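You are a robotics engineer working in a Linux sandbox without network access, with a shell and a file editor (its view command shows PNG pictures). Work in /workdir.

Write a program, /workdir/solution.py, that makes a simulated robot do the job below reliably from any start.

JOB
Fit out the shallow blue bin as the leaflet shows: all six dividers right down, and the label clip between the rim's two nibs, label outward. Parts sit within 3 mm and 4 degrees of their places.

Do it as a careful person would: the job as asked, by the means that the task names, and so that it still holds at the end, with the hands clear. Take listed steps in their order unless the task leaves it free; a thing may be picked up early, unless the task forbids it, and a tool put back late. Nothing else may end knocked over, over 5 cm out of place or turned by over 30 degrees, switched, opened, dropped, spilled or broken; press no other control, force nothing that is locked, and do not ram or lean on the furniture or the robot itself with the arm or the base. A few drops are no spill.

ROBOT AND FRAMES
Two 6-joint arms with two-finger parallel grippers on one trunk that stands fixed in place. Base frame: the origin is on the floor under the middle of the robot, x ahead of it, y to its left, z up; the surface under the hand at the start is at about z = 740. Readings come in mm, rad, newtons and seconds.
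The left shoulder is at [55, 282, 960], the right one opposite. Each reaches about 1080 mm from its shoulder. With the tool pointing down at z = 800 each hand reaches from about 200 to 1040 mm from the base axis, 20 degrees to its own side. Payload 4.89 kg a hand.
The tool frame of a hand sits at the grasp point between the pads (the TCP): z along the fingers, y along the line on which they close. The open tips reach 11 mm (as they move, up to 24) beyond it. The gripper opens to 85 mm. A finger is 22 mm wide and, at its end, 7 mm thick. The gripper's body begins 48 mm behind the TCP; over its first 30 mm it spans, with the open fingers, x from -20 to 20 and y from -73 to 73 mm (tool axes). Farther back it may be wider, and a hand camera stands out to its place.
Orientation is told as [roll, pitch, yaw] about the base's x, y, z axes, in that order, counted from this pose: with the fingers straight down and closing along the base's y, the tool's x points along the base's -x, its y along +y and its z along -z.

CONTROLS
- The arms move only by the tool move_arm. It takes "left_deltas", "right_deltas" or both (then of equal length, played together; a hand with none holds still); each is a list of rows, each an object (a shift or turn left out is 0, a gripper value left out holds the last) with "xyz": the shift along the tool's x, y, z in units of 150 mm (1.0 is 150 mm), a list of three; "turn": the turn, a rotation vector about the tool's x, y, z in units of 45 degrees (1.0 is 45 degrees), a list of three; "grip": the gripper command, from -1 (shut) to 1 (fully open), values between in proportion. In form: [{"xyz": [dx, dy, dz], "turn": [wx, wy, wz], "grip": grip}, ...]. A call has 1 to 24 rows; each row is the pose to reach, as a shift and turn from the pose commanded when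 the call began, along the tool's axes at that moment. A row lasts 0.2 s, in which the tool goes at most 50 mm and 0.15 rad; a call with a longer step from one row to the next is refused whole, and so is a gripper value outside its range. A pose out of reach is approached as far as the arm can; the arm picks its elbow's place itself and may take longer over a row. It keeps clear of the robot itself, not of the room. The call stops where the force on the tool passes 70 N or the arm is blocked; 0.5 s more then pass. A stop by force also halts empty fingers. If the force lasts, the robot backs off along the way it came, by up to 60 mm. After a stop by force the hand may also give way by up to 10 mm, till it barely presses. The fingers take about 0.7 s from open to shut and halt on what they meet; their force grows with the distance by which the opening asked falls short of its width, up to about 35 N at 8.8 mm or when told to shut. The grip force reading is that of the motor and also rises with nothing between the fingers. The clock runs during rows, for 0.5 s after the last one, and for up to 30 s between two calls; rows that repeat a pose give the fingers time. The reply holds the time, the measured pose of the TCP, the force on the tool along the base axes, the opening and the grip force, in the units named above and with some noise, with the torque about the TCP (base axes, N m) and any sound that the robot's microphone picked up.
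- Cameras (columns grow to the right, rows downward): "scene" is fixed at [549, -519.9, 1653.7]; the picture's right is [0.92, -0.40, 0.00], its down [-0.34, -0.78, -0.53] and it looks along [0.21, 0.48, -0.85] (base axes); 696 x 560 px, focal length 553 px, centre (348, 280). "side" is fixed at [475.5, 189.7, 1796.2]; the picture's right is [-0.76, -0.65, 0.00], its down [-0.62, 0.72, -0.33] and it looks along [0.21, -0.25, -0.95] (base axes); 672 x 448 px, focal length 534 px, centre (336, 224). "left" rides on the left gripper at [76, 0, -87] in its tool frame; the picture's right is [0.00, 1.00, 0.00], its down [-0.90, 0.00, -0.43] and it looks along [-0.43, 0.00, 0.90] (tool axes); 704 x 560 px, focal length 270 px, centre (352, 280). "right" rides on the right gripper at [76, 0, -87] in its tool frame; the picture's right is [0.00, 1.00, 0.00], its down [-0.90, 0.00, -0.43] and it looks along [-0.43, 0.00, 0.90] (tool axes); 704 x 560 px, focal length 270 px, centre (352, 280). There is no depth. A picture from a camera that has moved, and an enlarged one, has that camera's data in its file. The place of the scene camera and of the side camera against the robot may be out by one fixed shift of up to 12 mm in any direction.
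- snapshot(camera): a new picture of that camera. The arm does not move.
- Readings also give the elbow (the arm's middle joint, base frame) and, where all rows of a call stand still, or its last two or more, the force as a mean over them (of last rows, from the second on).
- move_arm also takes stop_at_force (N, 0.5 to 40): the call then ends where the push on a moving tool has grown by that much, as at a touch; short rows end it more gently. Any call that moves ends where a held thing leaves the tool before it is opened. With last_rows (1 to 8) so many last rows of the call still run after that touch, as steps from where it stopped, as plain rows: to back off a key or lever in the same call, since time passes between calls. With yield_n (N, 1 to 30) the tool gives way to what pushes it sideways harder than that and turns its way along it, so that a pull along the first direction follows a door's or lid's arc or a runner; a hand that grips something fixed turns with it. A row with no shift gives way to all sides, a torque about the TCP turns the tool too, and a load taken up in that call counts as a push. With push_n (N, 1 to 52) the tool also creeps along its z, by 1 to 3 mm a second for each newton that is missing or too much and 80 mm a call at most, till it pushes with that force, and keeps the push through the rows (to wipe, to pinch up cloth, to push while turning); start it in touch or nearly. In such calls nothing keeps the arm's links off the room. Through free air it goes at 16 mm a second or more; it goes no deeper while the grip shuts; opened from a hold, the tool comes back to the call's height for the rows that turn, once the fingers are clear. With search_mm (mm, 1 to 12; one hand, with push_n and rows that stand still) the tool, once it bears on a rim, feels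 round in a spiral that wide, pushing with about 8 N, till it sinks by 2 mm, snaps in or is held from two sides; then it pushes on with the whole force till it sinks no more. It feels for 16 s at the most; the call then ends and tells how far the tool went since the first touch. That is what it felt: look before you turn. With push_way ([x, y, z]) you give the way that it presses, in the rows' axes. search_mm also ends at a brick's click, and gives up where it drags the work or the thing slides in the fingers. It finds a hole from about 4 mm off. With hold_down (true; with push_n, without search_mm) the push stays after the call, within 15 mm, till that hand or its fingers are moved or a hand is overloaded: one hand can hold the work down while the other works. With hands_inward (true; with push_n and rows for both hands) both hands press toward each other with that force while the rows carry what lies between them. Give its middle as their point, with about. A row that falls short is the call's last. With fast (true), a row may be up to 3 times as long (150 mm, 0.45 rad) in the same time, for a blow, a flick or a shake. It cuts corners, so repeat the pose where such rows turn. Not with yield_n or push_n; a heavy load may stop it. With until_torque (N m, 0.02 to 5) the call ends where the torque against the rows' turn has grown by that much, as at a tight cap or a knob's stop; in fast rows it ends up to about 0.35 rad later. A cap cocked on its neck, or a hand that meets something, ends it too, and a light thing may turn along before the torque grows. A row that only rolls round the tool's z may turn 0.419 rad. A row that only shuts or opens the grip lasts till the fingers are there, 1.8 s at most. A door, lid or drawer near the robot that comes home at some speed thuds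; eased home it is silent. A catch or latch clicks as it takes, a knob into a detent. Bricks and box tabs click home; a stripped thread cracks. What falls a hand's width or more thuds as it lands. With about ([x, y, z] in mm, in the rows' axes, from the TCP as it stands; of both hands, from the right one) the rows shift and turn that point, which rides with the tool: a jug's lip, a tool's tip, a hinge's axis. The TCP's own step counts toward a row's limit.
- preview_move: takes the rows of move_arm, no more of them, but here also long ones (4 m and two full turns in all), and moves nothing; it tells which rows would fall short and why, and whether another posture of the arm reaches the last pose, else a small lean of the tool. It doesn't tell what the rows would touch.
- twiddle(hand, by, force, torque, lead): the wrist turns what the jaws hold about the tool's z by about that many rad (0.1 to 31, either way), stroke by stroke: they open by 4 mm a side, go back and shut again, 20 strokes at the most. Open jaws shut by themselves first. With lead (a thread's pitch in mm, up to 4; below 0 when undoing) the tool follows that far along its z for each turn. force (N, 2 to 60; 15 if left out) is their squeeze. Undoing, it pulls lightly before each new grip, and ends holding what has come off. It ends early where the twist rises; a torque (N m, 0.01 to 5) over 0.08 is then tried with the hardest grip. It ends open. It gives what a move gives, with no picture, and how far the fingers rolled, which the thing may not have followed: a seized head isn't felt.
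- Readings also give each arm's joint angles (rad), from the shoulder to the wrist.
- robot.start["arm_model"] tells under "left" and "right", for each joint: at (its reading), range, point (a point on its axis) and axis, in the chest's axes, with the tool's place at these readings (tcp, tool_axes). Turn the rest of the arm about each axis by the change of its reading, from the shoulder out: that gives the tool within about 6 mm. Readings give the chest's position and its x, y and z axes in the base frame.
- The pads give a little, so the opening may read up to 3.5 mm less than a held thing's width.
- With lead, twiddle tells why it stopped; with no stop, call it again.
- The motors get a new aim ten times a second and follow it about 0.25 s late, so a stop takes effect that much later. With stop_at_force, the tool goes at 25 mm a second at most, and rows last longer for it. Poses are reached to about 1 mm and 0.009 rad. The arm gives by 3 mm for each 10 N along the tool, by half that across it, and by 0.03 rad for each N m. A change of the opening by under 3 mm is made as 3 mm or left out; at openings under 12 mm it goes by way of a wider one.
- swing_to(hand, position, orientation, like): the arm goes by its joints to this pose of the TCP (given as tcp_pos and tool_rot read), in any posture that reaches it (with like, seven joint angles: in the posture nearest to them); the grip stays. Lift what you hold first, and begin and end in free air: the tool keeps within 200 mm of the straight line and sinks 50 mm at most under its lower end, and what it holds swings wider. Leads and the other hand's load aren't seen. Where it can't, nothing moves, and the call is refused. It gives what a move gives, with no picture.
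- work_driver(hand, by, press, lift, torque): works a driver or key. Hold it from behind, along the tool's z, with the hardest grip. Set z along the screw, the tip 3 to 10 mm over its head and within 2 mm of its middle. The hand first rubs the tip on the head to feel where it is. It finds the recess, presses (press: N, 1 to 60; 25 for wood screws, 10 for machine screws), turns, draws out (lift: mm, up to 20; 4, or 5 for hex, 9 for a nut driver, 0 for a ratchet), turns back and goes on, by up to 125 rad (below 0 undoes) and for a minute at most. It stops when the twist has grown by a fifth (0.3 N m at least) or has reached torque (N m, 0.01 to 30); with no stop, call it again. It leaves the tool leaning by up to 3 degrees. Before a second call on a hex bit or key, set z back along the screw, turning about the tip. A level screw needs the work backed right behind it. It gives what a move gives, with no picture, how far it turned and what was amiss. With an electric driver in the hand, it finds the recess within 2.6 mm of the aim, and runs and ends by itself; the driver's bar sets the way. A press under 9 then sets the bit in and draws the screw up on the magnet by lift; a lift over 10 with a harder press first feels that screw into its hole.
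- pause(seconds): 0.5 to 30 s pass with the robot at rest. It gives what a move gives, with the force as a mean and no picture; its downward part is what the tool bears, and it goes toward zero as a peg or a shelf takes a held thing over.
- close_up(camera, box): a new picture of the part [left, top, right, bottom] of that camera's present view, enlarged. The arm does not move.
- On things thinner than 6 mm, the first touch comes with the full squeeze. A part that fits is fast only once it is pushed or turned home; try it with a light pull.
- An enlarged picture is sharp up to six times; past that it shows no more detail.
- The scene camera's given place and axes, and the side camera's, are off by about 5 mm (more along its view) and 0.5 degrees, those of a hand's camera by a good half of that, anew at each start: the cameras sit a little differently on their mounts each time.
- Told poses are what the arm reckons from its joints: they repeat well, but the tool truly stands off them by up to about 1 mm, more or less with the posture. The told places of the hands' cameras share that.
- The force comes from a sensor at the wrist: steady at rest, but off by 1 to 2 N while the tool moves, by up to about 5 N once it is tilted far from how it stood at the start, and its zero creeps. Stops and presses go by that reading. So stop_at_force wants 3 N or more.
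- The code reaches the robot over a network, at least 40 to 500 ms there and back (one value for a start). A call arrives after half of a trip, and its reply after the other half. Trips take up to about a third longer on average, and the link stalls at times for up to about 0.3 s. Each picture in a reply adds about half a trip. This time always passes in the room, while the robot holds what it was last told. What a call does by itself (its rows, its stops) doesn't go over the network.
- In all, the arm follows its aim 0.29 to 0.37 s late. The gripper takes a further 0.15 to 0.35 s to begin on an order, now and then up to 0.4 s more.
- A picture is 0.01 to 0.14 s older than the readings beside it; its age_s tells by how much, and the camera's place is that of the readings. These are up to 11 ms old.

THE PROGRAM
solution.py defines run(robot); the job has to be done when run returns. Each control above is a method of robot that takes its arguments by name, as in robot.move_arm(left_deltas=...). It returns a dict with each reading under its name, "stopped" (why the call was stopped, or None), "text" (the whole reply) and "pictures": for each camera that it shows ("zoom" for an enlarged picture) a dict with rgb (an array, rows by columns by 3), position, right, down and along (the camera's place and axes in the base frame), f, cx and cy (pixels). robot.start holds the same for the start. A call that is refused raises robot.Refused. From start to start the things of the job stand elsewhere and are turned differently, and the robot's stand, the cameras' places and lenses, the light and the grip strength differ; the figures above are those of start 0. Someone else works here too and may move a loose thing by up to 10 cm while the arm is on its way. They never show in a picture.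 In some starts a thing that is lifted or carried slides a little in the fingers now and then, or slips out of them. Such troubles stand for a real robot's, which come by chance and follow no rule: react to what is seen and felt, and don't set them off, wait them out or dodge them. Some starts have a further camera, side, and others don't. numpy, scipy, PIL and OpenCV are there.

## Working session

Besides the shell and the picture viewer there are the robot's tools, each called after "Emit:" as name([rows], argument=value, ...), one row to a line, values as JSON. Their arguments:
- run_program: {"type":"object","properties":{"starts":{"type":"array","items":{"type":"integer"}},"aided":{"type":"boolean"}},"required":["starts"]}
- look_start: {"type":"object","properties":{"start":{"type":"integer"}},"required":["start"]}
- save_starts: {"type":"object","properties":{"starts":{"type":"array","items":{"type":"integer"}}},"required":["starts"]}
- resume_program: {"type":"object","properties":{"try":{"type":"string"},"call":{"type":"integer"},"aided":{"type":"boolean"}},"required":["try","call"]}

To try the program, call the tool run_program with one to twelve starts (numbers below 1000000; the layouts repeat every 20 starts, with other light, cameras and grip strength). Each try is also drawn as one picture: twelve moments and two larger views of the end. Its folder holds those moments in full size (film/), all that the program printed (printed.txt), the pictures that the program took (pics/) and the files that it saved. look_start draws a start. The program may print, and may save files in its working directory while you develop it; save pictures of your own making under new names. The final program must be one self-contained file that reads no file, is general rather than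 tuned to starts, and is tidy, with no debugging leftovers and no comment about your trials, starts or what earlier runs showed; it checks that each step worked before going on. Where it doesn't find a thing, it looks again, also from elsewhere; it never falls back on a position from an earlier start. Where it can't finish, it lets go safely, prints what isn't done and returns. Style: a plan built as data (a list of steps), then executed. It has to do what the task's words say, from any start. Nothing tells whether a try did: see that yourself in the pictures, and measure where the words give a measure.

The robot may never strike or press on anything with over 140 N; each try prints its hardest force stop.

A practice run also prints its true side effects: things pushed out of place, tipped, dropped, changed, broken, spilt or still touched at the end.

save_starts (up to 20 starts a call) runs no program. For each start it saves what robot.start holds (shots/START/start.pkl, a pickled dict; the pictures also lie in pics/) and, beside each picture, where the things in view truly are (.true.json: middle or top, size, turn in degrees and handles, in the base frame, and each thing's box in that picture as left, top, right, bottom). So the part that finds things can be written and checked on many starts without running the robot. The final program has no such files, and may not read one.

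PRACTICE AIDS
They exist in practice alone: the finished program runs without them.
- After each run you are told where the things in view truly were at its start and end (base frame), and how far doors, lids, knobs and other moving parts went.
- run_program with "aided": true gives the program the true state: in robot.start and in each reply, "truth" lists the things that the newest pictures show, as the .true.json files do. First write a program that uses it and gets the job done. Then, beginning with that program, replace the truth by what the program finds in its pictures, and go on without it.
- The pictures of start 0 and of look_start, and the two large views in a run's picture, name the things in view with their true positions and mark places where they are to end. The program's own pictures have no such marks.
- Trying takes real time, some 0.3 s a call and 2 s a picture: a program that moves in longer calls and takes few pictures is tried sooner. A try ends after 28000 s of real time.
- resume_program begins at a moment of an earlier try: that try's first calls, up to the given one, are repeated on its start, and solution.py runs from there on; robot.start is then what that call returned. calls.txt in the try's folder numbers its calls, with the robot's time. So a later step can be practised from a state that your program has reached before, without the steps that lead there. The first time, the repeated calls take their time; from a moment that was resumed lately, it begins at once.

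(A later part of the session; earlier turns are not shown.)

View /workdir/view/a.png

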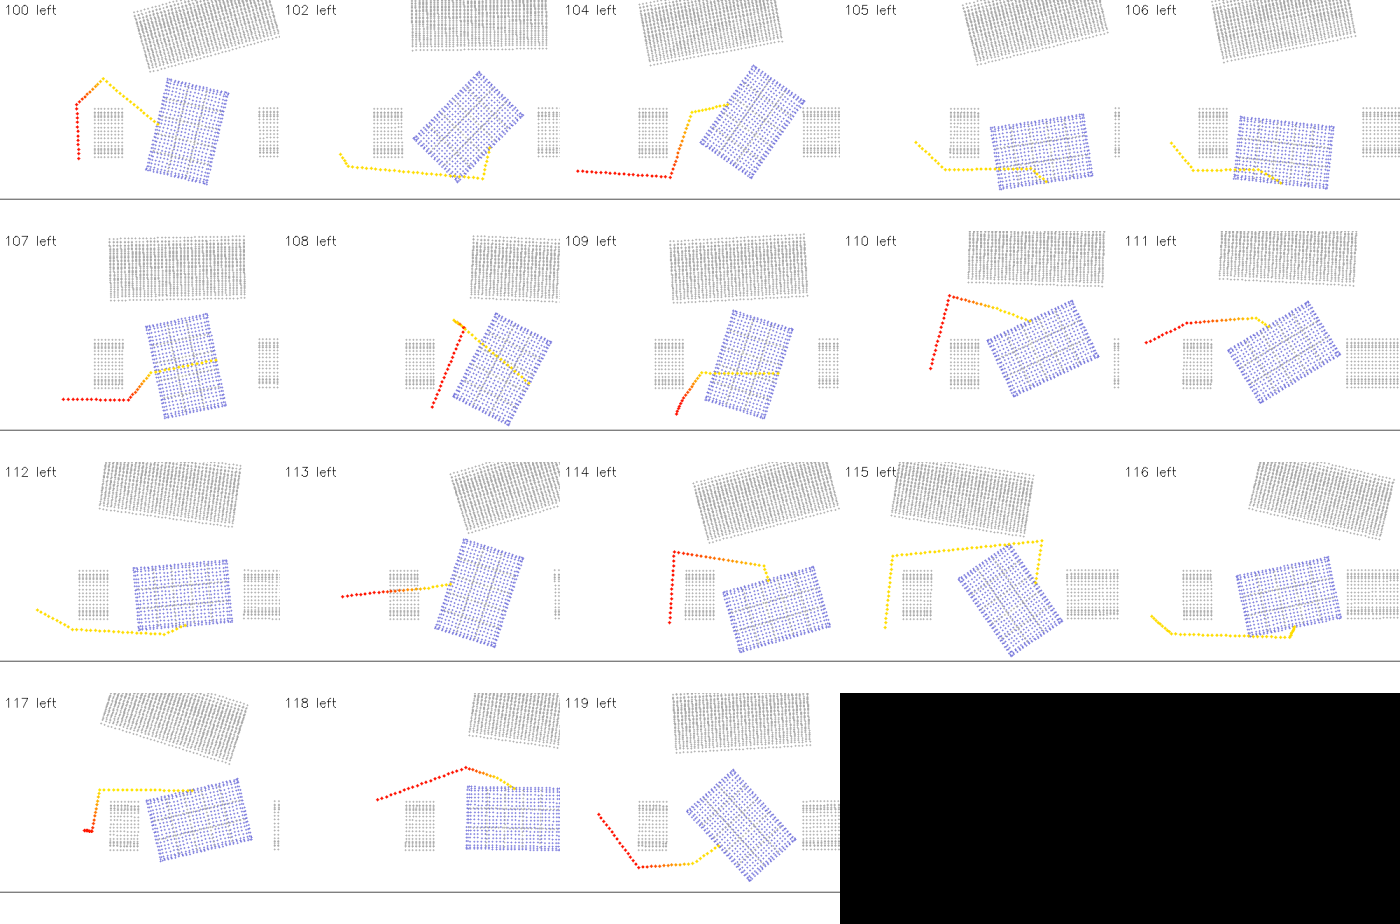

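```bash
cd /workdir && grep -n "def way_round\|def exposure" src/f_bench.py solution.py && cat src/d_vision.py
```

```text
src/f_bench.py:65:    def exposure(self, starts, ends):
src/f_bench.py:74:    def way_round(self, arm, goal):
solution.py:1148:    def exposure(self, starts, ends):
solution.py:1157:    def way_round(self, arm, goal):
# ---------------------------------------------------------------- pictures

DIRECTIONS = 12


def told_pose(picture):
    axes = np.transpose([picture["right"], picture["down"], picture["along"]])
    return pose(picture["position"], Rotation.from_matrix(axes).as_rotvec())


class Camera:
    """What is learned about a camera as its pictures come in."""

    def __init__(self, picture, arm=None):
        self.arm, self.focus, self.size = arm, picture["f"], np.array(picture["rgb"].shape[1::-1])
        self.mount = inverse(arm.pose) @ told_pose(picture) if arm else told_pose(picture)
        self.correction = np.eye(4)  # from the told pose to the true one
        self.glare = 0  # the share of its latest pictures that was over-exposed
        self.wood = np.array([[38, 0.25, 20]])  # samples of the table's hue, saturation and chroma

    def box_around(self, target, radius):
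        """The part of the present view that shows a ball."""
        seen = carry(inverse(self.arm.pose @ self.mount if self.arm else self.mount), target[None])[0]
        size = self.size * np.clip(2 * radius * self.focus / seen[2] / self.size[1], 1 / 6, 1)
        corner = np.clip(seen[:2] * self.focus / seen[2] + (self.size - size) / 2, 0, self.size - size)
        return np.r_[corner, corner + size].tolist()

    def classify(self, rgb):
        """A colour class for each pixel. Yellow and grey are told from the wood by how this camera shows it."""
        smooth = cv2.GaussianBlur(rgb, (0, 0), 0.8).astype(np.float32) / 255
        hue, saturation, value = cv2.split(cv2.cvtColor(smooth, cv2.COLOR_RGB2HSV))
        light, a, b = cv2.split(cv2.cvtColor(smooth, cv2.COLOR_RGB2Lab))
        chroma = np.hypot(a, b)
        warm = (hue > 15) & (hue < 70)
        yellow = warm & (hue > 36) & ((b > 40) | ((saturation > 0.7) & (b > 14)))
        plain = warm & ~yellow & (chroma > 9) & (light > 40) & (value < 0.98)
        self.wood = np.r_[self.wood, np.c_[hue[plain], saturation[plain], chroma[plain]][::400]]
        wood_hue, wood_saturation, wood_chroma = np.median(self.wood, 0)
        classes = (GREY + GLARE * (light > 96) + BLUE * ((b < -5) & (light > 60))).astype(np.uint8)
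        self.glare += (np.mean(light > 96) - self.glare) / 4
        classes[warm & (chroma > 0.62 * wood_chroma)] = WOOD
        yellow |= warm & (hue > wood_hue + 7) & (chroma > 1.45 * wood_chroma)
        yellow |= warm & (hue > 35) & (saturation > 0.1 + 1.5 * wood_saturation) & (b > 14)
        classes[yellow] = YELLOW
        classes[(hue > 195) & (hue < 255) & (saturation > 0.28) & (b < -9)] = BLUE
        classes[(hue > 170) & (hue < 225) & (saturation > 0.12) & (value > 0.96)] = BLUE
        classes[((hue < 16) | (hue > 335)) & (saturation > 0.33) & (a > 9)] = RED
        return classes


def find_edges(rgb):
    """Edge pixels as (column, row), their exact places and their normals."""
    smooth = cv2.GaussianBlur(rgb.astype(np.float32), (0, 0), 0.8)
    red, green, blue = cv2.split(smooth)
    layers = cv2.merge([(red + green + blue) / 3, (red - green) * 0.7, ((red + green) / 2 - blue) * 0.7])
    dx, dy = cv2.Sobel(layers, -1, 1, 0), cv2.Sobel(layers, -1, 0, 1)
    xx, xy, yy = dot(dx, dx), dot(dx, dy), dot(dy, dy)
    angle = np.arctan2(2 * xy, xx - yy) / 2
    strength = np.sqrt((xx + yy + np.hypot(xx - yy, 2 * xy)) / 2)
    nx, ny = np.cos(angle), np.sin(angle)
    floor = max(2.2 * float(np.median(strength[::4, ::4])), 12)
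    thin = cv2.Canny((strength * nx).astype(np.int16), (strength * ny).astype(np.int16), floor, 1.6 * floor, L2gradient=True)
    rows, columns = np.add(np.nonzero(thin[3:-3, 3:-3]), 3)
    pixels, normals = np.c_[columns, rows], np.c_[nx[rows, columns], ny[rows, columns]]
    sideways = (np.abs(normals[:, 0]) > np.abs(normals[:, 1])).astype(int)
    profile = np.array([strength[rows + k * (1 - sideways), columns + k * sideways] for k in range(-3, 4)])
    before, peak, after = profile[2:5]
    shift = np.clip((after - before) / np.maximum(2 * (2 * peak - before - after), 1e-3), -0.7, 0.7)
    exact = pixels + 0.5 + shift[:, None] * np.c_[sideways, 1 - sideways]
    sharp = profile.min(0) < 0.55 * peak
    return pixels[sharp], exact[sharp], normals[sharp]


class View:
    """A picture, with where it was taken from and what hides parts of it."""

    def __init__(self, camera, picture, robot_balls):
        self.camera, self.rgb = camera, np.ascontiguousarray(picture["rgb"])
        self.told, self.wobble = told_pose(picture), np.eye(4)
        self.focus, self.middle = picture["f"], np.array([picture["cx"], picture["cy"]])
        self.size = np.array(self.rgb.shape[1::-1])
        self.classes = camera.classify(self.rgb)
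        self.edges = find_edges(self.rgb)
        self.robot_depth = self.draw_robot(robot_balls)
        self.hide_behind([])

    @property
    def pose(self):
        return self.told @ self.camera.correction @ self.wobble

    def pixels(self, seen):
        return seen[..., :2] * (self.focus / np.maximum(seen[..., 2:], 1)) + self.middle

    def project(self, points):
        seen = carry(inverse(self.pose), points)
        return self.pixels(seen), seen[..., 2]

    def at(self, image, pixels):
        scale = image.shape[1] / self.size[0]
        columns = np.clip(pixels[..., 0] * scale, 0, image.shape[1] - 1).astype(int)
        rows = np.clip(pixels[..., 1] * scale, 0, image.shape[0] - 1).astype(int)
        return image[rows, columns]

    def shows(self, pixels, depth):
        inside = (np.abs(pixels[..., 0] - self.size[0] / 2) < self.size[0] / 2 - 4) & (
            np.abs(pixels[..., 1] - self.size[1] / 2) < self.size[1] / 2 - 4)
        return inside & (depth > 20) & (depth < self.at(self.depth, pixels) - 1.5)

    def rays(self, stride):
        rows, columns = np.mgrid[stride / 2:self.size[1]:stride, stride / 2:self.size[0]:stride]
        return np.dstack([(columns - self.middle[0]) / self.focus, (rows - self.middle[1]) / self.focus,
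                          np.ones_like(rows)]).astype(np.float32)

    def draw_robot(self, balls):
        rays = unit(self.rays(4))
        depth = np.full(rays.shape[:2], 1e5, np.float32)
        for centre, radius in zip(carry(inverse(self.pose), balls[:, :3]), balls[:, 3] + 3):
            if length(centre) > radius + 25 and centre[2] > 0:
                covered = rays @ unit(centre).astype(np.float32) > np.sqrt(1 - (radius / length(centre)) ** 2)
                depth[covered] = np.minimum(depth[covered], centre[2] - radius)
        return cv2.resize(depth, tuple((self.size // 2).tolist()), interpolation=cv2.INTER_NEAREST)

    def hide_behind(self, things, claimed=None):
        """Notes how far one sees before these things or the robot are met; blanks their edges that show the claimed colour."""
        depth = np.full(self.robot_depth.shape, 1e5, np.float32)
        owner = np.zeros(depth.shape, np.uint8)
        rays = self.rays(2)
        for number, thing in enumerate(things, 1):
            eye = (inverse(thing.pose) @ self.pose).astype(np.float32)
            for box in thing.shape.boxes.astype(np.float32):
                corners = self.project(carry(thing.pose, grid(*box.T)))[0] / 2
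                left, top = np.maximum(corners.min(0), 0).astype(int)
                right, bottom = np.maximum(corners.max(0) + 2, 0).astype(int)
                window = np.s_[top:bottom, left:right]
                enter, leave = 0, 1e5
                for axis in range(3):
                    slope = rays[window] @ eye[axis, :3] + 1e-9
                    one, two = (box[0, axis] - eye[axis, 3]) / slope, (box[1, axis] - eye[axis, 3]) / slope
                    enter, leave = np.maximum(enter, np.minimum(one, two)), np.minimum(leave, np.maximum(one, two))
                hit = (enter < leave) & (enter < depth[window])
                depth[window][hit] = 0 if claimed and thing.shape.printed else enter[hit]
                owner[window][hit] = number * (thing.shape.colour == claimed)
        depth[cv2.morphologyEx(owner, cv2.MORPH_GRADIENT, np.ones((3, 3))) > 0] = 0
        self.depth = np.minimum(depth, self.robot_depth)

    def evidence(self, colour, points):
        """1 where a point shows the colour, -1 where it shows another, 0 where it is hidden or in the glare."""
        pixels, depth = self.project(points)
        mask = cv2.dilate(self.classes & colour, np.ones((3, 3)))
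        return np.where(self.at(mask, pixels), 1, (self.at(self.classes, pixels) & GLARE > 0) - 1) * self.shows(pixels, depth)

    def lined_with(self, colour, side, steps=(1, 2, 3)):
        """Which edge pixels have the colour on that side of them."""
        _, exact, across = self.edges
        beside = np.array([self.at(self.classes, exact - side * k * across) for k in steps])
        return (beside & colour).any(0)

    def lines(self, colour):
        """The straight edges of that colour, each as the two rays to its ends."""
        whole, exact, across = self.edges
        free = (self.lined_with(colour, 1) | self.lined_with(colour, -1)) & (self.at(self.depth, exact) > 120)
        whole, exact, across = whole[free], exact[free], across[free]
        sketch = np.zeros(self.classes.shape, np.uint8)
        sketch[whole[:, 1], whole[:, 0]] = 1
        seeds = cv2.HoughLinesP(sketch, 1, DEG, 14, minLineLength=16, maxLineGap=3)
        seeds = np.zeros((0, 2, 2)) if seeds is None else seeds.reshape(-1, 2, 2) + 0.5
        unused, found = np.ones(len(exact), bool), []
        for start, end in seeds[np.argsort(-length(seeds[:, 1] - seeds[:, 0]))]:
            middle, along = (start + end) / 2, unit(end - start)
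            for _ in range(3):
                normal = np.array([-along[1], along[0]])
                near = np.nonzero((np.abs((exact - middle) @ normal) < 1.2) & (np.abs(across @ normal) > 0.92))[0]
                near = near[np.argsort(exact[near] @ along)]
                runs = np.split(near, np.nonzero(np.diff(exact[near] @ along) > 0.045 * self.focus)[0] + 1)
                run = min(runs, key=lambda run: length(exact[run] - middle).min(initial=1e3))
                if unused[run].sum() < max(10, len(run) / 2):
                    break
                middle = exact[run].mean(0)
                along = np.linalg.eigh(np.cov(exact[run].T))[1][:, 1]
            else:
                unused[run] = False
                found.append(middle + np.outer((exact[run[[0, -1]]] - middle) @ along, along))
        return self.directions(np.reshape(found, (-1, 2, 2)))

    def directions(self, pixels):
        flat = (pixels - self.middle) / self.focus
        return unit(np.concatenate([flat, np.ones_like(flat[..., :1])], -1)) @ self.pose[:3, :3].T

    def on_level(self, rays, height):
        eye = self.pose[:3, 3]
        return eye + rays * (height - eye[2]) / np.minimum(rays[..., 2:], -1e-3)

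    def nearest_edges(self, shape, pixels, normals):
        """The nearest edges that run about the same way and have the shape's colour behind the normal."""
        _, exact, across = self.edges
        direction = np.round(heading_of(normals) * DIRECTIONS / (2 * np.pi)).astype(int)
        columns, rows = (np.clip(pixels[..., k], 0, self.size[k] - 1).astype(int) for k in (0, 1))
        nearest = edge_index(self, shape.colour, shape.bare)[rows, columns, direction % DIRECTIONS]
        return exact[nearest], across[nearest]


@lru_cache(maxsize=6)
def edge_index(view, colour, bare):
    """For each pixel and direction, the nearest edge pixel at which the colour ends in that direction."""
    whole, _, across = view.edges
    lined = {side: view.lined_with(colour, side) & ~(bare & view.lined_with(colour, -side, (3, 4))) for side in (-1, 1)}
    index = np.zeros(view.classes.shape + (DIRECTIONS,), np.min_scalar_type(len(whole)))
    for k, angle in enumerate(np.arange(DIRECTIONS) * 2 * np.pi / DIRECTIONS):
        agreement = across @ (np.cos(angle), np.sin(angle))
        chosen = np.nonzero((lined[1] & (agreement > 0.87)) | (lined[-1] & (agreement < -0.87)))[0]
        if len(chosen):
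            blank = np.ones(view.classes.shape, np.uint8)
            blank[whole[chosen, 1], whole[chosen, 0]] = 0
            labels = cv2.distanceTransformWithLabels(blank, cv2.DIST_L2, 3, labelType=cv2.DIST_LABEL_PIXEL)[1]
            index[..., k] = chosen[labels - 1]
    return index


# ---------------------------------------------------------------- fitting shapes to pictures

LOOSE = np.array([30, 30, 30, 0.4, 0.4, 0.4])
ON_TABLE = np.array([30, 30, 1e-3, 1e-6, 1e-6, 0.3])
MOUNT_PLAY = np.array([3, 3, 3, 0.006, 0.006, 0.006])
ARM_PLAY = np.array([0.3, 0.3, 0.3, 0.0006, 0.0006, 0.0006])


class Match:
    """How the edge samples of a shape, in each of some poses, lie against the edges in a view."""

    def __init__(self, view, shape, poses, gate, stride=1):
        self.places, directions, *faces = np.swapaxes(shape.edges[::stride], 0, 1)
        relative = inverse(view.pose) @ poses
        self.axes = relative[:, :3, :3]
        eye = inverse(relative)[:, :3, 3]
        one, two = (eye @ face.T - dot(face, self.places) for face in faces)
        self.seen = carry(relative, self.places)
        across = np.cross(self.seen, directions @ np.swapaxes(self.axes, 1, 2))[..., :2]
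        outward = np.sign(one * dot(np.cross(*faces), directions))
        self.normals = unit(across) * outward[..., None]
        pixels = view.pixels(self.seen)
        facing = one * two < 0 if shape.bare else (one > 0) | (two > 0)
        self.visible = facing & view.shows(pixels, self.seen[..., 2])
        self.outline = self.visible & (one * two < 0)
        self.scale = view.focus / np.maximum(self.seen[..., 2], 20)
        nearest, their_normals = view.nearest_edges(shape, pixels, self.normals)
        self.miss = dot(pixels - nearest, self.normals)
        distance = np.maximum(np.abs(self.miss), length(pixels - nearest) - 1) / (gate * self.scale + 1)
        parallel = np.abs(dot(their_normals, self.normals)) > (0.94 if gate < 3 else 0.8)
        self.support = np.maximum(1 - distance ** 2, 0) ** 2 * (parallel & self.visible)
        self.weight = self.support * np.where(self.outline, 1, 0.3) / (0.5 + 0.3 * self.scale) ** 2

    def pull(self):
        """How the miss changes as a sample moves along the camera's axes."""
        depthwise = -dot(self.normals, self.seen[..., :2]) / np.maximum(self.seen[..., 2], 20)
        return np.concatenate([self.normals, depthwise[..., None]], -1) * self.scale[..., None]

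    def by_thing(self):
        pull = self.pull() @ self.axes
        return np.concatenate([pull, np.cross(self.places, pull)], -1)

    def by_camera(self):
        return -np.concatenate([self.pull(), np.cross(self.seen, self.pull())], -1)


def refine(shape, poses, views, freedom, gates, stride=1):
    """Draws each pose toward the edges in the views, looking ever less far for them."""
    for gate in gates:
        normal, pulled = np.diag((gate / freedom) ** 2), 0
        for view in views:
            match = Match(view, shape, poses, gate, stride)
            slopes = match.by_thing()
            weighted = np.swapaxes(slopes * match.weight[..., None], 1, 2)
            normal, pulled = normal + weighted @ slopes, pulled - weighted @ match.miss[..., None]
        step = np.linalg.solve(normal, pulled)[..., 0]
        poses = poses @ pose(step[:, :3], step[:, 3:])
    return poses


def judge(shape, poses, views, gate=0.8, stride=1):
    """For each pose: a score, the share of its outline that is found, and the share of its skin in its colours."""
    skin = carry(poses, shape.skin)
    found = outline = creases = right = 0
    wrong = 10 * (skin[..., 2] < TABLE - 3).sum(1)
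    for view in views:
        match = Match(view, shape, poses, gate, stride)
        found += (match.support * match.outline).sum(1)
        creases += (match.support * ~match.outline).sum(1)
        outline += match.outline.sum(1)
        evidence = view.evidence(shape.colour, skin)
        right += (evidence > 0).sum(1)
        wrong += (evidence < 0).sum(1)
    return stride * (found + 0.5 * creases - 0.3 * outline) - wrong, found / np.maximum(outline, 12), right / np.maximum(right + wrong, 1)


def adjust(freedoms, views, gates=(2, 1.5, 1, 0.7, 0.7), calibrate=False):
    """Fits things and the views' poses together; with calibrate, also how the cameras sit on their mounts."""
    unknowns = [(thing, "pose", freedom) for thing, freedom in freedoms.items()]
    unknowns += [(view, "wobble", ARM_PLAY * (1 if calibrate else 3)) for view in views]
    if calibrate:
        unknowns += [(camera, "correction", MOUNT_PLAY) for camera in {view.camera for view in views}]
    columns = {owner: 6 * k + np.arange(6) for k, (owner, _, _) in enumerate(unknowns)}
    stiffness = np.concatenate([freedom for _, _, freedom in unknowns]) ** -2.0
    rest = np.array([owner.pose if owner in freedoms else np.eye(4) for owner, _, _ in unknowns])
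    for gate in gates:
        offsets = inverse(rest) @ np.array([getattr(owner, name) for owner, name, _ in unknowns])
        moved = np.c_[offsets[:, :3, 3], turn_of(offsets)].ravel()
        normal, pulled = np.diag(stiffness), -stiffness * moved
        for thing, view in product(freedoms, views):
            match = Match(view, thing.shape, thing.pose[None], gate)
            slopes = np.zeros((len(thing.shape.edges), len(moved)))
            slopes[:, columns[thing]] = match.by_thing()[0]
            for owner in (view, view.camera):
                if owner in columns:
                    slopes[:, columns[owner]] = match.by_camera()[0]
            weighted = slopes.T * match.weight[0]
            normal, pulled = normal + weighted @ slopes, pulled - weighted @ match.miss[0]
        step = np.linalg.solve(normal, pulled)
        for owner, name, _ in unknowns:
            setattr(owner, name, getattr(owner, name) @ pose(*step[columns[owner]].reshape(2, 3)))


def edges_in_space(colour, views, low, high):
    """Straight edges within the bounds that two views may both show, as pairs of ends; the likeliest first."""
    lines = [view.lines(colour) for view in views]
    found, merits = [], []
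    for one, two in combinations(range(len(views)), 2):
        eyes = views[one].pose[:3, 3], views[two].pose[:3, 3]
        rays = [bundle.reshape(-1, 2, 3) for bundle in np.broadcast_arrays(lines[one][:, None], lines[two][None])]
        planes = [unit(np.cross(bundle[:, 0], bundle[:, 1])) for bundle in rays]
        along = np.cross(*planes)
        good, along = length(along) > 0.17, unit(along)
        spans = []
        for k in (0, 1):
            ranges = (planes[1 - k] @ (eyes[1 - k] - eyes[k]))[:, None] / (dot(rays[k], planes[1 - k][:, None]) + 1e-9)
            ends = eyes[k] + ranges[..., None] * rays[k]
            good &= (ranges > 60).all(1) & (ends[..., 2] > low[2]).all(1) & (ends[..., 2] < high[2]).all(1)
            spans.append(np.sort(dot(ends, along[:, None]), 1))
        foot = ends[:, 0] - dot(ends[:, 0], along)[:, None] * along
        least, most = np.minimum(*spans), np.maximum(*spans)
        shared, whole = least[:, 1] - most[:, 0], most[:, 1] - least[:, 0]
        ends = foot[:, None] + np.c_[least[:, 0], most[:, 1]][..., None] * along[:, None]
        good &= (shared > 20) & (whole < 300) & (ends.mean(1) > low).all(1) & (ends.mean(1) < high).all(1)
        found.append(ends[good])
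        merits.append((np.abs(shared) ** 1.5 / np.sqrt(whole) * (1 - np.abs(along[:, 2])))[good])
    return np.concatenate(found)[np.argsort(-np.concatenate(merits))]


def over_table(edges, views):
    """For each edge, whether the table's wood shows on both sides of it, as far as the table is in sight there."""
    frames = upright(*edges.mean(1)[:, :2].T, TABLE, heading_of(edges[:, 1] - edges[:, 0]))
    beside = carry(frames[:, None] @ turned(Z, (0, np.pi)), grid(np.linspace(-120, 120, 6), (45, 70, 95), [0]))
    evidence = np.concatenate([view.evidence(WOOD, beside) for view in views], -1)
    return ((evidence < 0).sum(-1) < 10 + 6 * (evidence > 0).sum(-1)).all(1)


def divider_guesses(shape, edges):
    """Poses of a divider that has one of the edges as a long edge, from either end on and at any roll about it."""
    half = shape.boxes[0, 1]
    along = unit(edges[:, 1] - edges[:, 0])
    aligned = turned(Z, heading_of(along)) @ turned(Y, -np.arcsin(along[:, 2]))
    middles = np.concatenate([pose(edges[:, 0] + half[0] * along) @ aligned, pose(edges[:, 1] - half[0] * along) @ aligned])
    return (middles[:, None] @ turned(X, np.arange(0, 360, 10) * DEG) @ pose(-half[2] * Z)).reshape(-1, 4, 4)


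def standing_guesses(shape, views):
    """Poses of a shape that stands on the table and has one of its level sides on an edge in a view."""
    poses = []
    for view in views:
        rays = view.lines(shape.colour)
        for start, end in shape.sides:
            ends = view.on_level(rays, TABLE + start[2])
            share = length(ends[:, 1] - ends[:, 0]) / length(end - start)
            ends = ends[(share > 0.2) & (share < 1.15)]
            ends = np.concatenate([ends, ends[:, ::-1]])
            turn = turned(Z, heading_of(ends[:, 1] - ends[:, 0]) - heading_of(end - start))
            poses += [pose(ends[:, 0]) @ turn @ pose(-start), pose(ends[:, 1]) @ turn @ pose(-end)]
    return np.concatenate(poses)


def scatter(poses, copies, spread, rng):
    """The poses, and copies of them moved at random."""
    noise = rng.normal(0, 1, (len(poses) * copies, 6)) * spread
    return np.concatenate([poses, np.repeat(poses, copies, 0) @ pose(noise[:, :3], noise[:, 3:])])


def best_of(shape, poses, views, gate, count, stride=1):
    scores = np.concatenate([judge(shape, poses[k:k + 500], views, gate, stride)[0] for k in range(0, len(poses), 500)])
    return poses[np.argsort(-scores)[:count]]


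def search(shape, guesses, views, freedom, rng, gate=0.8, lookalikes=True):
    """The best fit that comes of the guesses, with the shares of its outline and skin that the views confirm."""
    variants = shape.lookalikes if lookalikes else np.eye(4)[None]
    poses = refine(shape, best_of(shape, guesses, views, gate + 4, 60, stride=3), views, freedom, (8, 5, 3, 2), stride=2)
    poses = (best_of(shape, poses, views, gate + 0.7, 4)[:, None] @ variants).reshape(-1, 4, 4)
    poses = refine(shape, poses, views, freedom, (5, 3, 2, 1.2))
    poses = scatter(best_of(shape, poses, views, gate + 0.4, 3), 20, freedom / 10, rng)
    poses = refine(shape, poses, views, freedom, (3, 2, 1.2, gate))
    poses = best_of(shape, best_of(shape, poses, views, gate, 1) @ variants, views, gate, 1)
    _, outline, skin = judge(shape, poses, views, gate)
    return Thing(shape, poses[0]), outline[0], skin[0]


def hide(views, things, claimed=None):
    for view in views:
        view.hide_behind(things, claimed)


def can_rest(shape, poses, things, slack):
    """Whether a shape in these poses would touch the table or a thing without cutting into any."""
    balls = place_balls(poses, np.c_[shape.skin, np.zeros(len(shape.skin))])
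    gaps = [balls[..., 2].min(-1) - TABLE] + [thing.gap(balls) for thing in things]
    return (np.min(gaps, 0) > -slack) & (np.min(gaps, 0) < 14 + slack)


def at_rest(part, others):
    """A part's pose, made exact where it was seen to lie or stand about level on the table or on a thing's floor."""
    normal = part.pose[:3, np.argmax(np.abs(part.pose[2, :3]))]
    level = pose(part.centre) @ swing(normal * np.sign(normal[2]), Z) @ pose(-part.centre) @ part.pose
    on_floor = any(other.gap(np.array([[*part.centre[:2], TABLE + 3.5, 0]])) < 0 for other in others)
    drop = headroom(place_balls(level, part.shape.balls)) - FLOOR_HEIGHT * on_floor
    settled = Thing(part.shape, raised(level, -drop))
    if abs(normal[2]) > np.cos(6 * DEG) and drop < 3 and (on_floor or all(other.gap(settled.balls) > -3 for other in others)):
        return settled.pose
    return raised(part.pose, max(0, -headroom(part.balls)))


def find_dividers(shape, count, views, low, high, known, rng):
    """Up to so many dividers within the bounds, the plainest first."""
    found = []
    while len(found) < count:
        hide(views, known + found, shape.colour)
        edges = edges_in_space(shape.colour, views, low, high)
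        possible = over_table(edges, views) & (length(edges[:, 1] - edges[:, 0]) < 2 * shape.boxes[0, 1, 0] + 15)
        guesses = divider_guesses(shape, edges[possible][:50])
        guesses = guesses[can_rest(shape, guesses, known + found, 3)]
        if not len(guesses):
            break
        divider, outline, skin = search(shape, guesses, views, LOOSE, rng)
        witnesses = sum(judge(shape, divider.pose[None], [view])[1][0] > 0.35 for view in views)
        if outline < 0.45 or outline + skin < 1.4 or witnesses < 2:
            break
        found.append(divider)
    for divider in found:
        hide(views, [thing for thing in known + found if thing is not divider])
        guesses = scatter(divider.pose[None], 60, (2, 2, 2, 0.1, 0.01, 0.01), rng)
        divider.pose = search(shape, guesses, views, LOOSE, rng)[0].pose
    return found


def find_standing(shape, views, known, near, within, rng, gate=0.8):
    """A shape that stands on the table not far from a place, or None."""
    hide(views, known, shape.colour)
    guesses = standing_guesses(shape, views)
    guesses = guesses[length(guesses[:, :2, 3] - near[:2]) < within]
    guesses = guesses[sum((view.evidence(shape.colour, carry(guesses, shape.skin)) > 0).sum(1) for view in views) > 5]
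    if not len(guesses):
        return None
    thing, outline, skin = search(shape, guesses, views, ON_TABLE, rng, gate)
    return thing if outline > 0.35 and skin > 0.7 else None


def red_spots(views, low, high):
    """Places within the bounds where the views agree on something red, the best first."""
    spots = [np.zeros((0, 3))]
    for view in views:
        _, _, stats, middles = cv2.connectedComponentsWithStats(
            cv2.morphologyEx((view.classes == RED).astype(np.uint8), cv2.MORPH_CLOSE, np.ones((5, 5))))
        for height in TABLE + np.arange(10, 100, 6):
            places = view.on_level(view.directions(stats[1:, :2] + stats[1:, 2:4] / 2), height)
            pixels, depth = view.project(places)
            size = stats[1:, 2:4].max(1) * depth / view.focus
            spots.append(places[view.shows(pixels, depth) & (size > 12) & (size < 85)])
    spots = np.concatenate(spots)
    spots = spots[(spots > low).all(1) & (spots < high).all(1)]
    around = spots[:, None] + grid(*[(-12, 0, 12)] * 3)
    votes = -(spots[:, 2] - TABLE) / 300
    for view in views:
        evidence = view.evidence(RED, around)
        votes += np.minimum((evidence > 0).mean(1), 0.3) * 3 - 0.5 * (evidence < 0).mean(1)
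    return spots[np.argsort(-votes)][:(votes > 0.3).sum()]


def label_lead(clip, views):
    """How much less red the side that is taken for the label's is than the other one; about 0 if neither is seen."""
    lead = weight = 0
    for view, side in product(views, (-1, 1)):
        facing = side * unit(view.pose[:3, 3] - clip.centre) @ clip.pose[:3, 1]
        if facing > 0.15:
            pixels, depth = view.project(carry(clip.pose, grid(np.linspace(-13, 13, 7), [8.5 * side], (-7, -2, 2, 7))))
            red = view.at(view.classes, pixels[view.shows(pixels, depth)]) == RED
            lead += facing * side * (2 * red.sum() - len(red))
            weight += facing * len(red)
    return lead / (weight + 2)


def find_clip(spot, views, rng):
    """The clip near a spot, on whichever side it lies, or None."""
    rests = np.concatenate([turned(X, np.arange(0, 180, 30) * DEG), turned(Y, np.arange(30, 180, 30) * DEG)])
    guesses = (pose(spot) @ turned(Z, np.arange(0, 180, 10) * DEG)[:, None] @ rests).reshape(-1, 4, 4)
    guesses = refine(CLIP, scatter(guesses, 1, (3, 3, 3, 0.1, 0.1, 0.1), rng), views, LOOSE, (12, 8, 5), stride=3)
    clip, outline, skin = search(CLIP, guesses, views, LOOSE, rng, gate=1.2)
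    lead = label_lead(clip, views)
    if lead < 0:
        clip.pose = clip.pose @ HALF_TURNS[3]
    return clip if outline > 0.4 and skin > 0.6 and abs(lead) > 0.3 else None


def nib_contrast(place, views):
    """How much the rim's plain top is broken where a bin in this pose has its two nibs."""
    contrasts = []
    for view in views:
        strips = grid((-NIB_PLACE, NIB_PLACE), [0], [0])[:, None] + grid(np.arange(-12, 12, 0.5), (-97.5, -96, -94.5), [RIM_HEIGHT])
        pixels, depth = view.project(carry(place, strips))
        if view.shows(pixels, depth).all():
            shades = cv2.remap(view.rgb, pixels.astype(np.float32) - 0.5, None, cv2.INTER_LINEAR).reshape(2, -1, 9).mean(2)
            contrasts.append(np.abs(shades[:, 6:-6] - (shades[:, :-12] + shades[:, 12:]) / 2).max(1).min())
    return np.mean(contrasts) if contrasts else np.nan
```

Emit:
run_program(starts=[140,141,142,143,144,145,146,147,148,149,150,151])

```text
start 140: the program ran to its end; ended at 456 s after 226 calls; force stops 0; side effects: none; picture: runs/017_start140/film.png
truly, at the start (base frame, mm): shallow kitting bin middle [764.0, 69.0, 778.0], turned 167.0 degrees; long divider middle [742.0, 244.0, 770.0], turned -2.0 degrees; long divider middle [760.0, 292.0, 774.0], turned 0.0 degrees; short divider middle [760.0, -175.0, 774.0], turned 0.0 degrees; short divider middle [760.0, -225.0, 774.0], turned 0.0 degrees; short divider middle [760.0, -275.0, 774.0], turned 0.0 degrees; short divider middle [760.0, -325.0, 774.0], turned 0.0 degrees; label clip middle [681.0, 415.0, 756.0], turned 86.0 degrees
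truly, at the end (base frame, mm): shallow kitting bin middle [766.0, 69.0, 778.0], turned 167.0 degrees; long divider middle [773.0, 99.0, 774.0], turned -13.0 degrees; long divider middle [759.0, 38.0, 774.0], turned -13.0 degrees; short divider middle [850.0, 49.0, 774.0], turned -103.0 degrees; short divider middle [794.0, 62.0, 774.0], turned 77.0 degrees; short divider middle [739.0, 75.0, 774.0], turned 77.0 degrees; short divider middle [684.0, 88.0, 774.0], turned 77.0 degrees; label clip middle [788.0, 163.0, 799.0], turned 167.0 degrees

start 141: the program ran to its end; ended at 590 s after 275 calls; force stops 0; side effects: none; picture: runs/017_start141/film.png
truly, at the start (base frame, mm): shallow kitting bin middle [855.0, 113.0, 778.0], turned 25.0 degrees; long divider middle [888.0, 426.0, 770.0], turned -6.0 degrees; long divider middle [860.0, 342.0, 774.0], turned 0.0 degrees; short divider middle [860.0, -125.0, 774.0], turned 0.0 degrees; short divider middle [860.0, -175.0, 774.0], turned 0.0 degrees; short divider middle [860.0, -225.0, 774.0], turned 0.0 degrees; short divider middle [860.0, -275.0, 774.0], turned 0.0 degrees; label clip middle [697.0, 408.0, 756.0], turned 158.0 degrees
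truly, at the end (base frame, mm): shallow kitting bin middle [855.0, 110.0, 778.0], turned 25.0 degrees; long divider middle [843.0, 138.0, 774.0], turned 25.0 degrees; long divider middle [869.0, 82.0, 774.0], turned 25.0 degrees; short divider middle [778.0, 74.0, 774.0], turned 115.0 degrees; short divider middle [830.0, 98.0, 774.0], turned 115.0 degrees; short divider middle [882.0, 122.0, 774.0], turned 115.0 degrees; short divider middle [933.0, 146.0, 774.0], turned 115.0 degrees; label clip middle [897.0, 24.0, 799.0], turned 25.0 degrees

start 142: the program ran to its end; ended at 477 s after 244 calls; force stops 0; side effects: none; picture: runs/017_start142/film.png
truly, at the start (base frame, mm): shallow kitting bin middle [880.0, 67.0, 778.0], turned -45.0 degrees; long divider middle [808.0, 382.0, 770.0], turned 14.0 degrees; long divider middle [837.0, 255.0, 765.0], turned 0.0 degrees; short divider middle [860.0, -175.0, 774.0], turned 0.0 degrees; short divider middle [860.0, -225.0, 774.0], turned 0.0 degrees; short divider middle [860.0, -275.0, 774.0], turned 0.0 degrees; short divider middle [860.0, -325.0, 774.0], turned 0.0 degrees; label clip middle [791.0, 471.0, 756.0], turned 43.0 degrees
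truly, at the end (base frame, mm): shallow kitting bin middle [881.0, 66.0, 778.0], turned -45.0 degrees; long divider middle [860.0, 44.0, 774.0], turned -45.0 degrees; long divider middle [903.0, 88.0, 774.0], turned -45.0 degrees; short divider middle [821.0, 126.0, 774.0], turned 45.0 degrees; short divider middle [861.0, 86.0, 774.0], turned 45.0 degrees; short divider middle [901.0, 46.0, 774.0], turned 45.0 degrees; short divider middle [942.0, 6.0, 774.0], turned 45.0 degrees; label clip middle [815.0, -3.0, 799.0], turned -45.0 degrees

start 143: the program ran to its end; ended at 626 s after 316 calls; force stops 0; side effects: none; picture: runs/017_start143/film.png
truly, at the start (base frame, mm): shallow kitting bin middle [834.0, 37.0, 778.0], turned -2.0 degrees; long divider middle [810.0, 298.0, 774.0], turned 0.0 degrees; long divider middle [799.0, 179.0, 770.0], turned -1.0 degrees; short divider middle [810.0, -225.0, 774.0], turned 0.0 degrees; short divider middle [810.0, -275.0, 774.0], turned 0.0 degrees; short divider middle [810.0, -325.0, 774.0], turned 0.0 degrees; short divider middle [810.0, -375.0, 774.0], turned 0.0 degrees; label clip middle [825.0, 385.0, 756.0], turned 151.0 degrees
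truly, at the end (base frame, mm): shallow kitting bin middle [835.0, 38.0, 778.0], turned -25.0 degrees; long divider middle [848.0, 66.0, 774.0], turned -25.0 degrees; long divider middle [822.0, 10.0, 774.0], turned -25.0 degrees; short divider middle [758.0, 74.0, 774.0], turned 65.0 degrees; short divider middle [809.0, 51.0, 774.0], turned 65.0 degrees; short divider middle [860.0, 26.0, 774.0], turned -115.0 degrees; short divider middle [912.0, 2.0, 774.0], turned 65.0 degrees; label clip middle [795.0, -49.0, 799.0], turned -25.0 degrees

start 144: the program ran to its end; ended at 524 s after 260 calls; force stops 0; side effects: none; picture: runs/017_start144/film.png
truly, at the start (base frame, mm): shallow kitting bin middle [908.0, 114.0, 778.0], turned -179.0 degrees; long divider middle [830.0, 429.0, 770.0], turned 10.0 degrees; long divider middle [882.0, 285.0, 770.0], turned 9.0 degrees; short divider middle [860.0, -125.0, 774.0], turned 0.0 degrees; short divider middle [860.0, -175.0, 774.0], turned 0.0 degrees; short divider middle [860.0, -225.0, 774.0], turned 0.0 degrees; short divider middle [860.0, -275.0, 774.0], turned 0.0 degrees; label clip middle [740.0, 607.0, 756.0], turned -77.0 degrees
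truly, at the end (base frame, mm): shallow kitting bin middle [909.0, 112.0, 778.0], turned 180.0 degrees; long divider middle [909.0, 81.0, 774.0], turned 0.0 degrees; long divider middle [910.0, 143.0, 774.0], turned 0.0 degrees; short divider middle [994.0, 111.0, 774.0], turned 90.0 degrees; short divider middle [938.0, 111.0, 774.0], turned 90.0 degrees; short divider middle [880.0, 112.0, 774.0], turned 90.0 degrees; short divider middle [824.0, 112.0, 774.0], turned 90.0 degrees; label clip middle [910.0, 208.0, 799.0], turned 179.0 degrees

start 145: the program ran to its end; ended at 457 s after 245 calls; force stops 0; side effects: none; picture: runs/017_start145/film.png
truly, at the start (base frame, mm): shallow kitting bin middle [750.0, 25.0, 778.0], turned -81.0 degrees; long divider middle [803.0, 333.0, 770.0], turned 3.0 degrees; long divider middle [810.0, 242.0, 774.0], turned 0.0 degrees; short divider middle [810.0, -225.0, 774.0], turned 0.0 degrees; short divider middle [810.0, -275.0, 774.0], turned 0.0 degrees; short divider middle [810.0, -325.0, 774.0], turned 0.0 degrees; short divider middle [810.0, -375.0, 774.0], turned 0.0 degrees; label clip middle [779.0, 424.0, 756.0], turned -5.0 degrees
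truly, at the end (base frame, mm): shallow kitting bin middle [750.0, 25.0, 778.0], turned -81.0 degrees; long divider middle [781.0, 29.0, 774.0], turned -81.0 degrees; long divider middle [720.0, 20.0, 774.0], turned -81.0 degrees; short divider middle [737.0, 109.0, 774.0], turned 9.0 degrees; short divider middle [746.0, 53.0, 774.0], turned 9.0 degrees; short divider middle [755.0, -3.0, 774.0], turned 9.0 degrees; short divider middle [763.0, -59.0, 774.0], turned 8.0 degrees; label clip middle [655.0, 10.0, 799.0], turned -81.0 degrees

start 146: the program ran to its end; ended at 648 s after 303 calls; force stops 0; side effects: none; picture: runs/017_start146/film.png
truly, at the start (base frame, mm): shallow kitting bin middle [873.0, 84.0, 778.0], turned -143.0 degrees; long divider middle [860.0, 398.0, 774.0], turned 0.0 degrees; long divider middle [928.0, 286.0, 741.0], turned 18.0 degrees; short divider middle [860.0, -125.0, 774.0], turned 0.0 degrees; short divider middle [860.0, -175.0, 774.0], turned 0.0 degrees; short divider middle [860.0, -225.0, 774.0], turned 0.0 degrees; short divider middle [860.0, -275.0, 774.0], turned 0.0 degrees; label clip middle [827.0, 485.0, 756.0], turned -81.0 degrees
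truly, at the end (base frame, mm): shallow kitting bin middle [873.0, 85.0, 778.0], turned -142.0 degrees; long divider middle [854.0, 110.0, 774.0], turned 38.0 degrees; long divider middle [893.0, 61.0, 774.0], turned -142.0 degrees; short divider middle [940.0, 139.0, 774.0], turned -52.0 degrees; short divider middle [895.0, 104.0, 774.0], turned -52.0 degrees; short divider middle [851.0, 68.0, 774.0], turned 128.0 degrees; short divider middle [807.0, 32.0, 774.0], turned -52.0 degrees; label clip middle [814.0, 161.0, 799.0], turned -142.0 degrees

start 147: the program ran to its end; ended at 414 s after 225 calls; force stops 0; side effects: none; picture: runs/017_start147/film.png
truly, at the start (base frame, mm): shallow kitting bin middle [702.0, 75.0, 778.0], turned 12.0 degrees; long divider middle [788.0, 378.0, 770.0], turned -5.0 degrees; long divider middle [742.0, 234.0, 770.0], turned 2.0 degrees; short divider middle [710.0, -175.0, 774.0], turned 0.0 degrees; short divider middle [710.0, -225.0, 774.0], turned 0.0 degrees; short divider middle [710.0, -275.0, 774.0], turned 0.0 degrees; short divider middle [710.0, -325.0, 774.0], turned 0.0 degrees; label clip middle [598.0, 463.0, 756.0], turned -21.0 degrees
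truly, at the end (base frame, mm): shallow kitting bin middle [699.0, 76.0, 778.0], turned 12.0 degrees; long divider middle [693.0, 106.0, 774.0], turned 12.0 degrees; long divider middle [706.0, 45.0, 774.0], turned 12.0 degrees; short divider middle [616.0, 58.0, 774.0], turned -78.0 degrees; short divider middle [672.0, 70.0, 774.0], turned -78.0 degrees; short divider middle [727.0, 81.0, 774.0], turned -78.0 degrees; short divider middle [783.0, 94.0, 774.0], turned -78.0 degrees; label clip middle [719.0, -18.0, 799.0], turned 12.0 degrees

start 148: the program ran to its end; ended at 452 s after 261 calls; force stops 0; side effects: none; picture: runs/017_start148/film.png
truly, at the start (base frame, mm): shallow kitting bin middle [642.0, -40.0, 778.0], turned -27.0 degrees; long divider middle [674.0, 270.0, 770.0], turned 0.0 degrees; long divider middle [739.0, 170.0, 770.0], turned 10.0 degrees; short divider middle [660.0, -275.0, 774.0], turned 0.0 degrees; short divider middle [660.0, -325.0, 774.0], turned 0.0 degrees; short divider middle [660.0, -375.0, 774.0], turned 0.0 degrees; short divider middle [660.0, -425.0, 774.0], turned 0.0 degrees; label clip middle [525.0, 182.0, 756.0], turned -18.0 degrees
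truly, at the end (base frame, mm): shallow kitting bin middle [643.0, -40.0, 778.0], turned -27.0 degrees; long divider middle [629.0, -68.0, 774.0], turned -27.0 degrees; long divider middle [657.0, -13.0, 774.0], turned -27.0 degrees; short divider middle [568.0, -1.0, 774.0], turned 63.0 degrees; short divider middle [618.0, -28.0, 774.0], turned 63.0 degrees; short divider middle [668.0, -53.0, 774.0], turned 63.0 degrees; short divider middle [718.0, -80.0, 774.0], turned 63.0 degrees; label clip middle [599.0, -126.0, 799.0], turned -27.0 degrees

start 149: the program ran to its end; ended at 455 s after 225 calls; force stops 0; side effects: none; picture: runs/017_start149/film.png
truly, at the start (base frame, mm): shallow kitting bin middle [708.0, 66.0, 778.0], turned -18.0 degrees; long divider middle [710.0, 348.0, 774.0], turned 0.0 degrees; long divider middle [712.0, 246.0, 770.0], turned 1.0 degrees; short divider middle [710.0, -175.0, 774.0], turned 0.0 degrees; short divider middle [710.0, -225.0, 774.0], turned 0.0 degrees; short divider middle [710.0, -275.0, 774.0], turned 0.0 degrees; short divider middle [710.0, -325.0, 774.0], turned 0.0 degrees; label clip middle [551.0, 296.0, 756.0], turned 99.0 degrees
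truly, at the end (base frame, mm): shallow kitting bin middle [708.0, 66.0, 778.0], turned -18.0 degrees; long divider middle [718.0, 96.0, 774.0], turned -18.0 degrees; long divider middle [699.0, 37.0, 774.0], turned -18.0 degrees; short divider middle [626.0, 92.0, 774.0], turned 72.0 degrees; short divider middle [681.0, 75.0, 774.0], turned 72.0 degrees; short divider middle [735.0, 57.0, 774.0], turned 72.0 degrees; short divider middle [789.0, 41.0, 774.0], turned 72.0 degrees; label clip middle [678.0, -26.0, 799.0], turned -18.0 degrees

start 150: the program ran to its end; ended at 432 s after 228 calls; force stops 0; side effects: none; picture: runs/017_start150/film.png
truly, at the start (base frame, mm): shallow kitting bin middle [808.0, 21.0, 778.0], turned 115.0 degrees; long divider middle [760.0, 298.0, 774.0], turned 0.0 degrees; long divider middle [773.0, 219.0, 770.0], turned 0.0 degrees; short divider middle [760.0, -225.0, 774.0], turned 0.0 degrees; short divider middle [760.0, -275.0, 774.0], turned 0.0 degrees; short divider middle [760.0, -325.0, 774.0], turned 0.0 degrees; short divider middle [760.0, -375.0, 774.0], turned 0.0 degrees; label clip middle [732.0, 364.0, 756.0], turned -145.0 degrees
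truly, at the end (base frame, mm): shallow kitting bin middle [808.0, 21.0, 778.0], turned 115.0 degrees; long divider middle [837.0, 35.0, 774.0], turned -65.0 degrees; long divider middle [781.0, 8.0, 774.0], turned -65.0 degrees; short divider middle [845.0, -56.0, 774.0], turned 25.0 degrees; short divider middle [821.0, -5.0, 774.0], turned 25.0 degrees; short divider middle [797.0, 47.0, 774.0], turned 25.0 degrees; short divider middle [772.0, 98.0, 774.0], turned 26.0 degrees; label clip middle [896.0, 63.0, 799.0], turned 115.0 degrees

start 151: the program ran to its end; ended at 567 s after 293 calls; force stops 0; side effects: none; picture: runs/017_start151/film.png
truly, at the start (base frame, mm): shallow kitting bin middle [847.0, 144.0, 778.0], turned 121.0 degrees; long divider middle [796.0, 482.0, 770.0], turned -9.0 degrees; long divider middle [810.0, 392.0, 774.0], turned 0.0 degrees; short divider middle [810.0, -75.0, 774.0], turned 0.0 degrees; short divider middle [810.0, -125.0, 774.0], turned 0.0 degrees; short divider middle [810.0, -175.0, 774.0], turned 0.0 degrees; short divider middle [810.0, -225.0, 774.0], turned 0.0 degrees; label clip middle [877.0, 581.0, 756.0], turned -180.0 degrees
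truly, at the end (base frame, mm): shallow kitting bin middle [848.0, 144.0, 778.0], turned 122.0 degrees; long divider middle [822.0, 128.0, 774.0], turned -58.0 degrees; long divider middle [875.0, 161.0, 774.0], turned -58.0 degrees; short divider middle [893.0, 72.0, 774.0], turned 32.0 degrees; short divider middle [863.0, 121.0, 774.0], turned 32.0 degrees; short divider middle [804.0, 217.0, 774.0], turned 31.0 degrees; short divider middle [834.0, 170.0, 774.0], turned 32.0 degrees; label clip middle [930.0, 195.0, 799.0], turned 122.0 degrees
```

```bash
cd /workdir && for f in runs/017*/log.txt; do echo == $f; grep -E "##|CRASH|REFUSED" $f | grep -v "is fitted out" | cut -c1-140; done; ls runs/017_start151; tail -3 runs/017_start151/printed.txt | cut -c1-300; awk 'length>120' src/*.py | wc -l;  awk 'length>130' src/*.py | wc -l
```

```text
== runs/017_start140/log.txt
== runs/017_start141/log.txt
209 ## fit short divider 4: the short divider did not enter its place
== runs/017_start142/log.txt
197 ## fit label clip: the label clip is not where it was seen
== runs/017_start143/log.txt
 56 ## fit long divider 1: the long divider slipped out of the fingers
109 ## fit long divider 2: the long divider did not come between the fingers
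121 ## fit long divider 2: the long divider lay where no hand could grip it
== runs/017_start144/log.txt
== runs/017_start145/log.txt
198 ## fit label clip: the label clip is not where it was seen
== runs/017_start146/log.txt
 78 ## fit long divider 2: the long divider lay where no hand could grip it
211 ## fit short divider 3: the short divider did not enter its place
== runs/017_start147/log.txt
== runs/017_start148/log.txt
194 ## fit short divider 4: the short divider did not go right down
215 ## fit label clip: the label clip is not where it was seen
== runs/017_start149/log.txt
== runs/017_start150/log.txt
== runs/017_start151/log.txt
 93 ## fit long divider 2: the long divider did not enter its place
133 ## fit short divider 1: the short divider did not go right down
179 ## fit short divider 3: the short divider slipped out of the fingers
209 ## fit short divider 3: the short divider did not go right down
calls.txt
film
film.png
log.txt
pics
printed.txt
rec.pkl
solution.py
43
9
```

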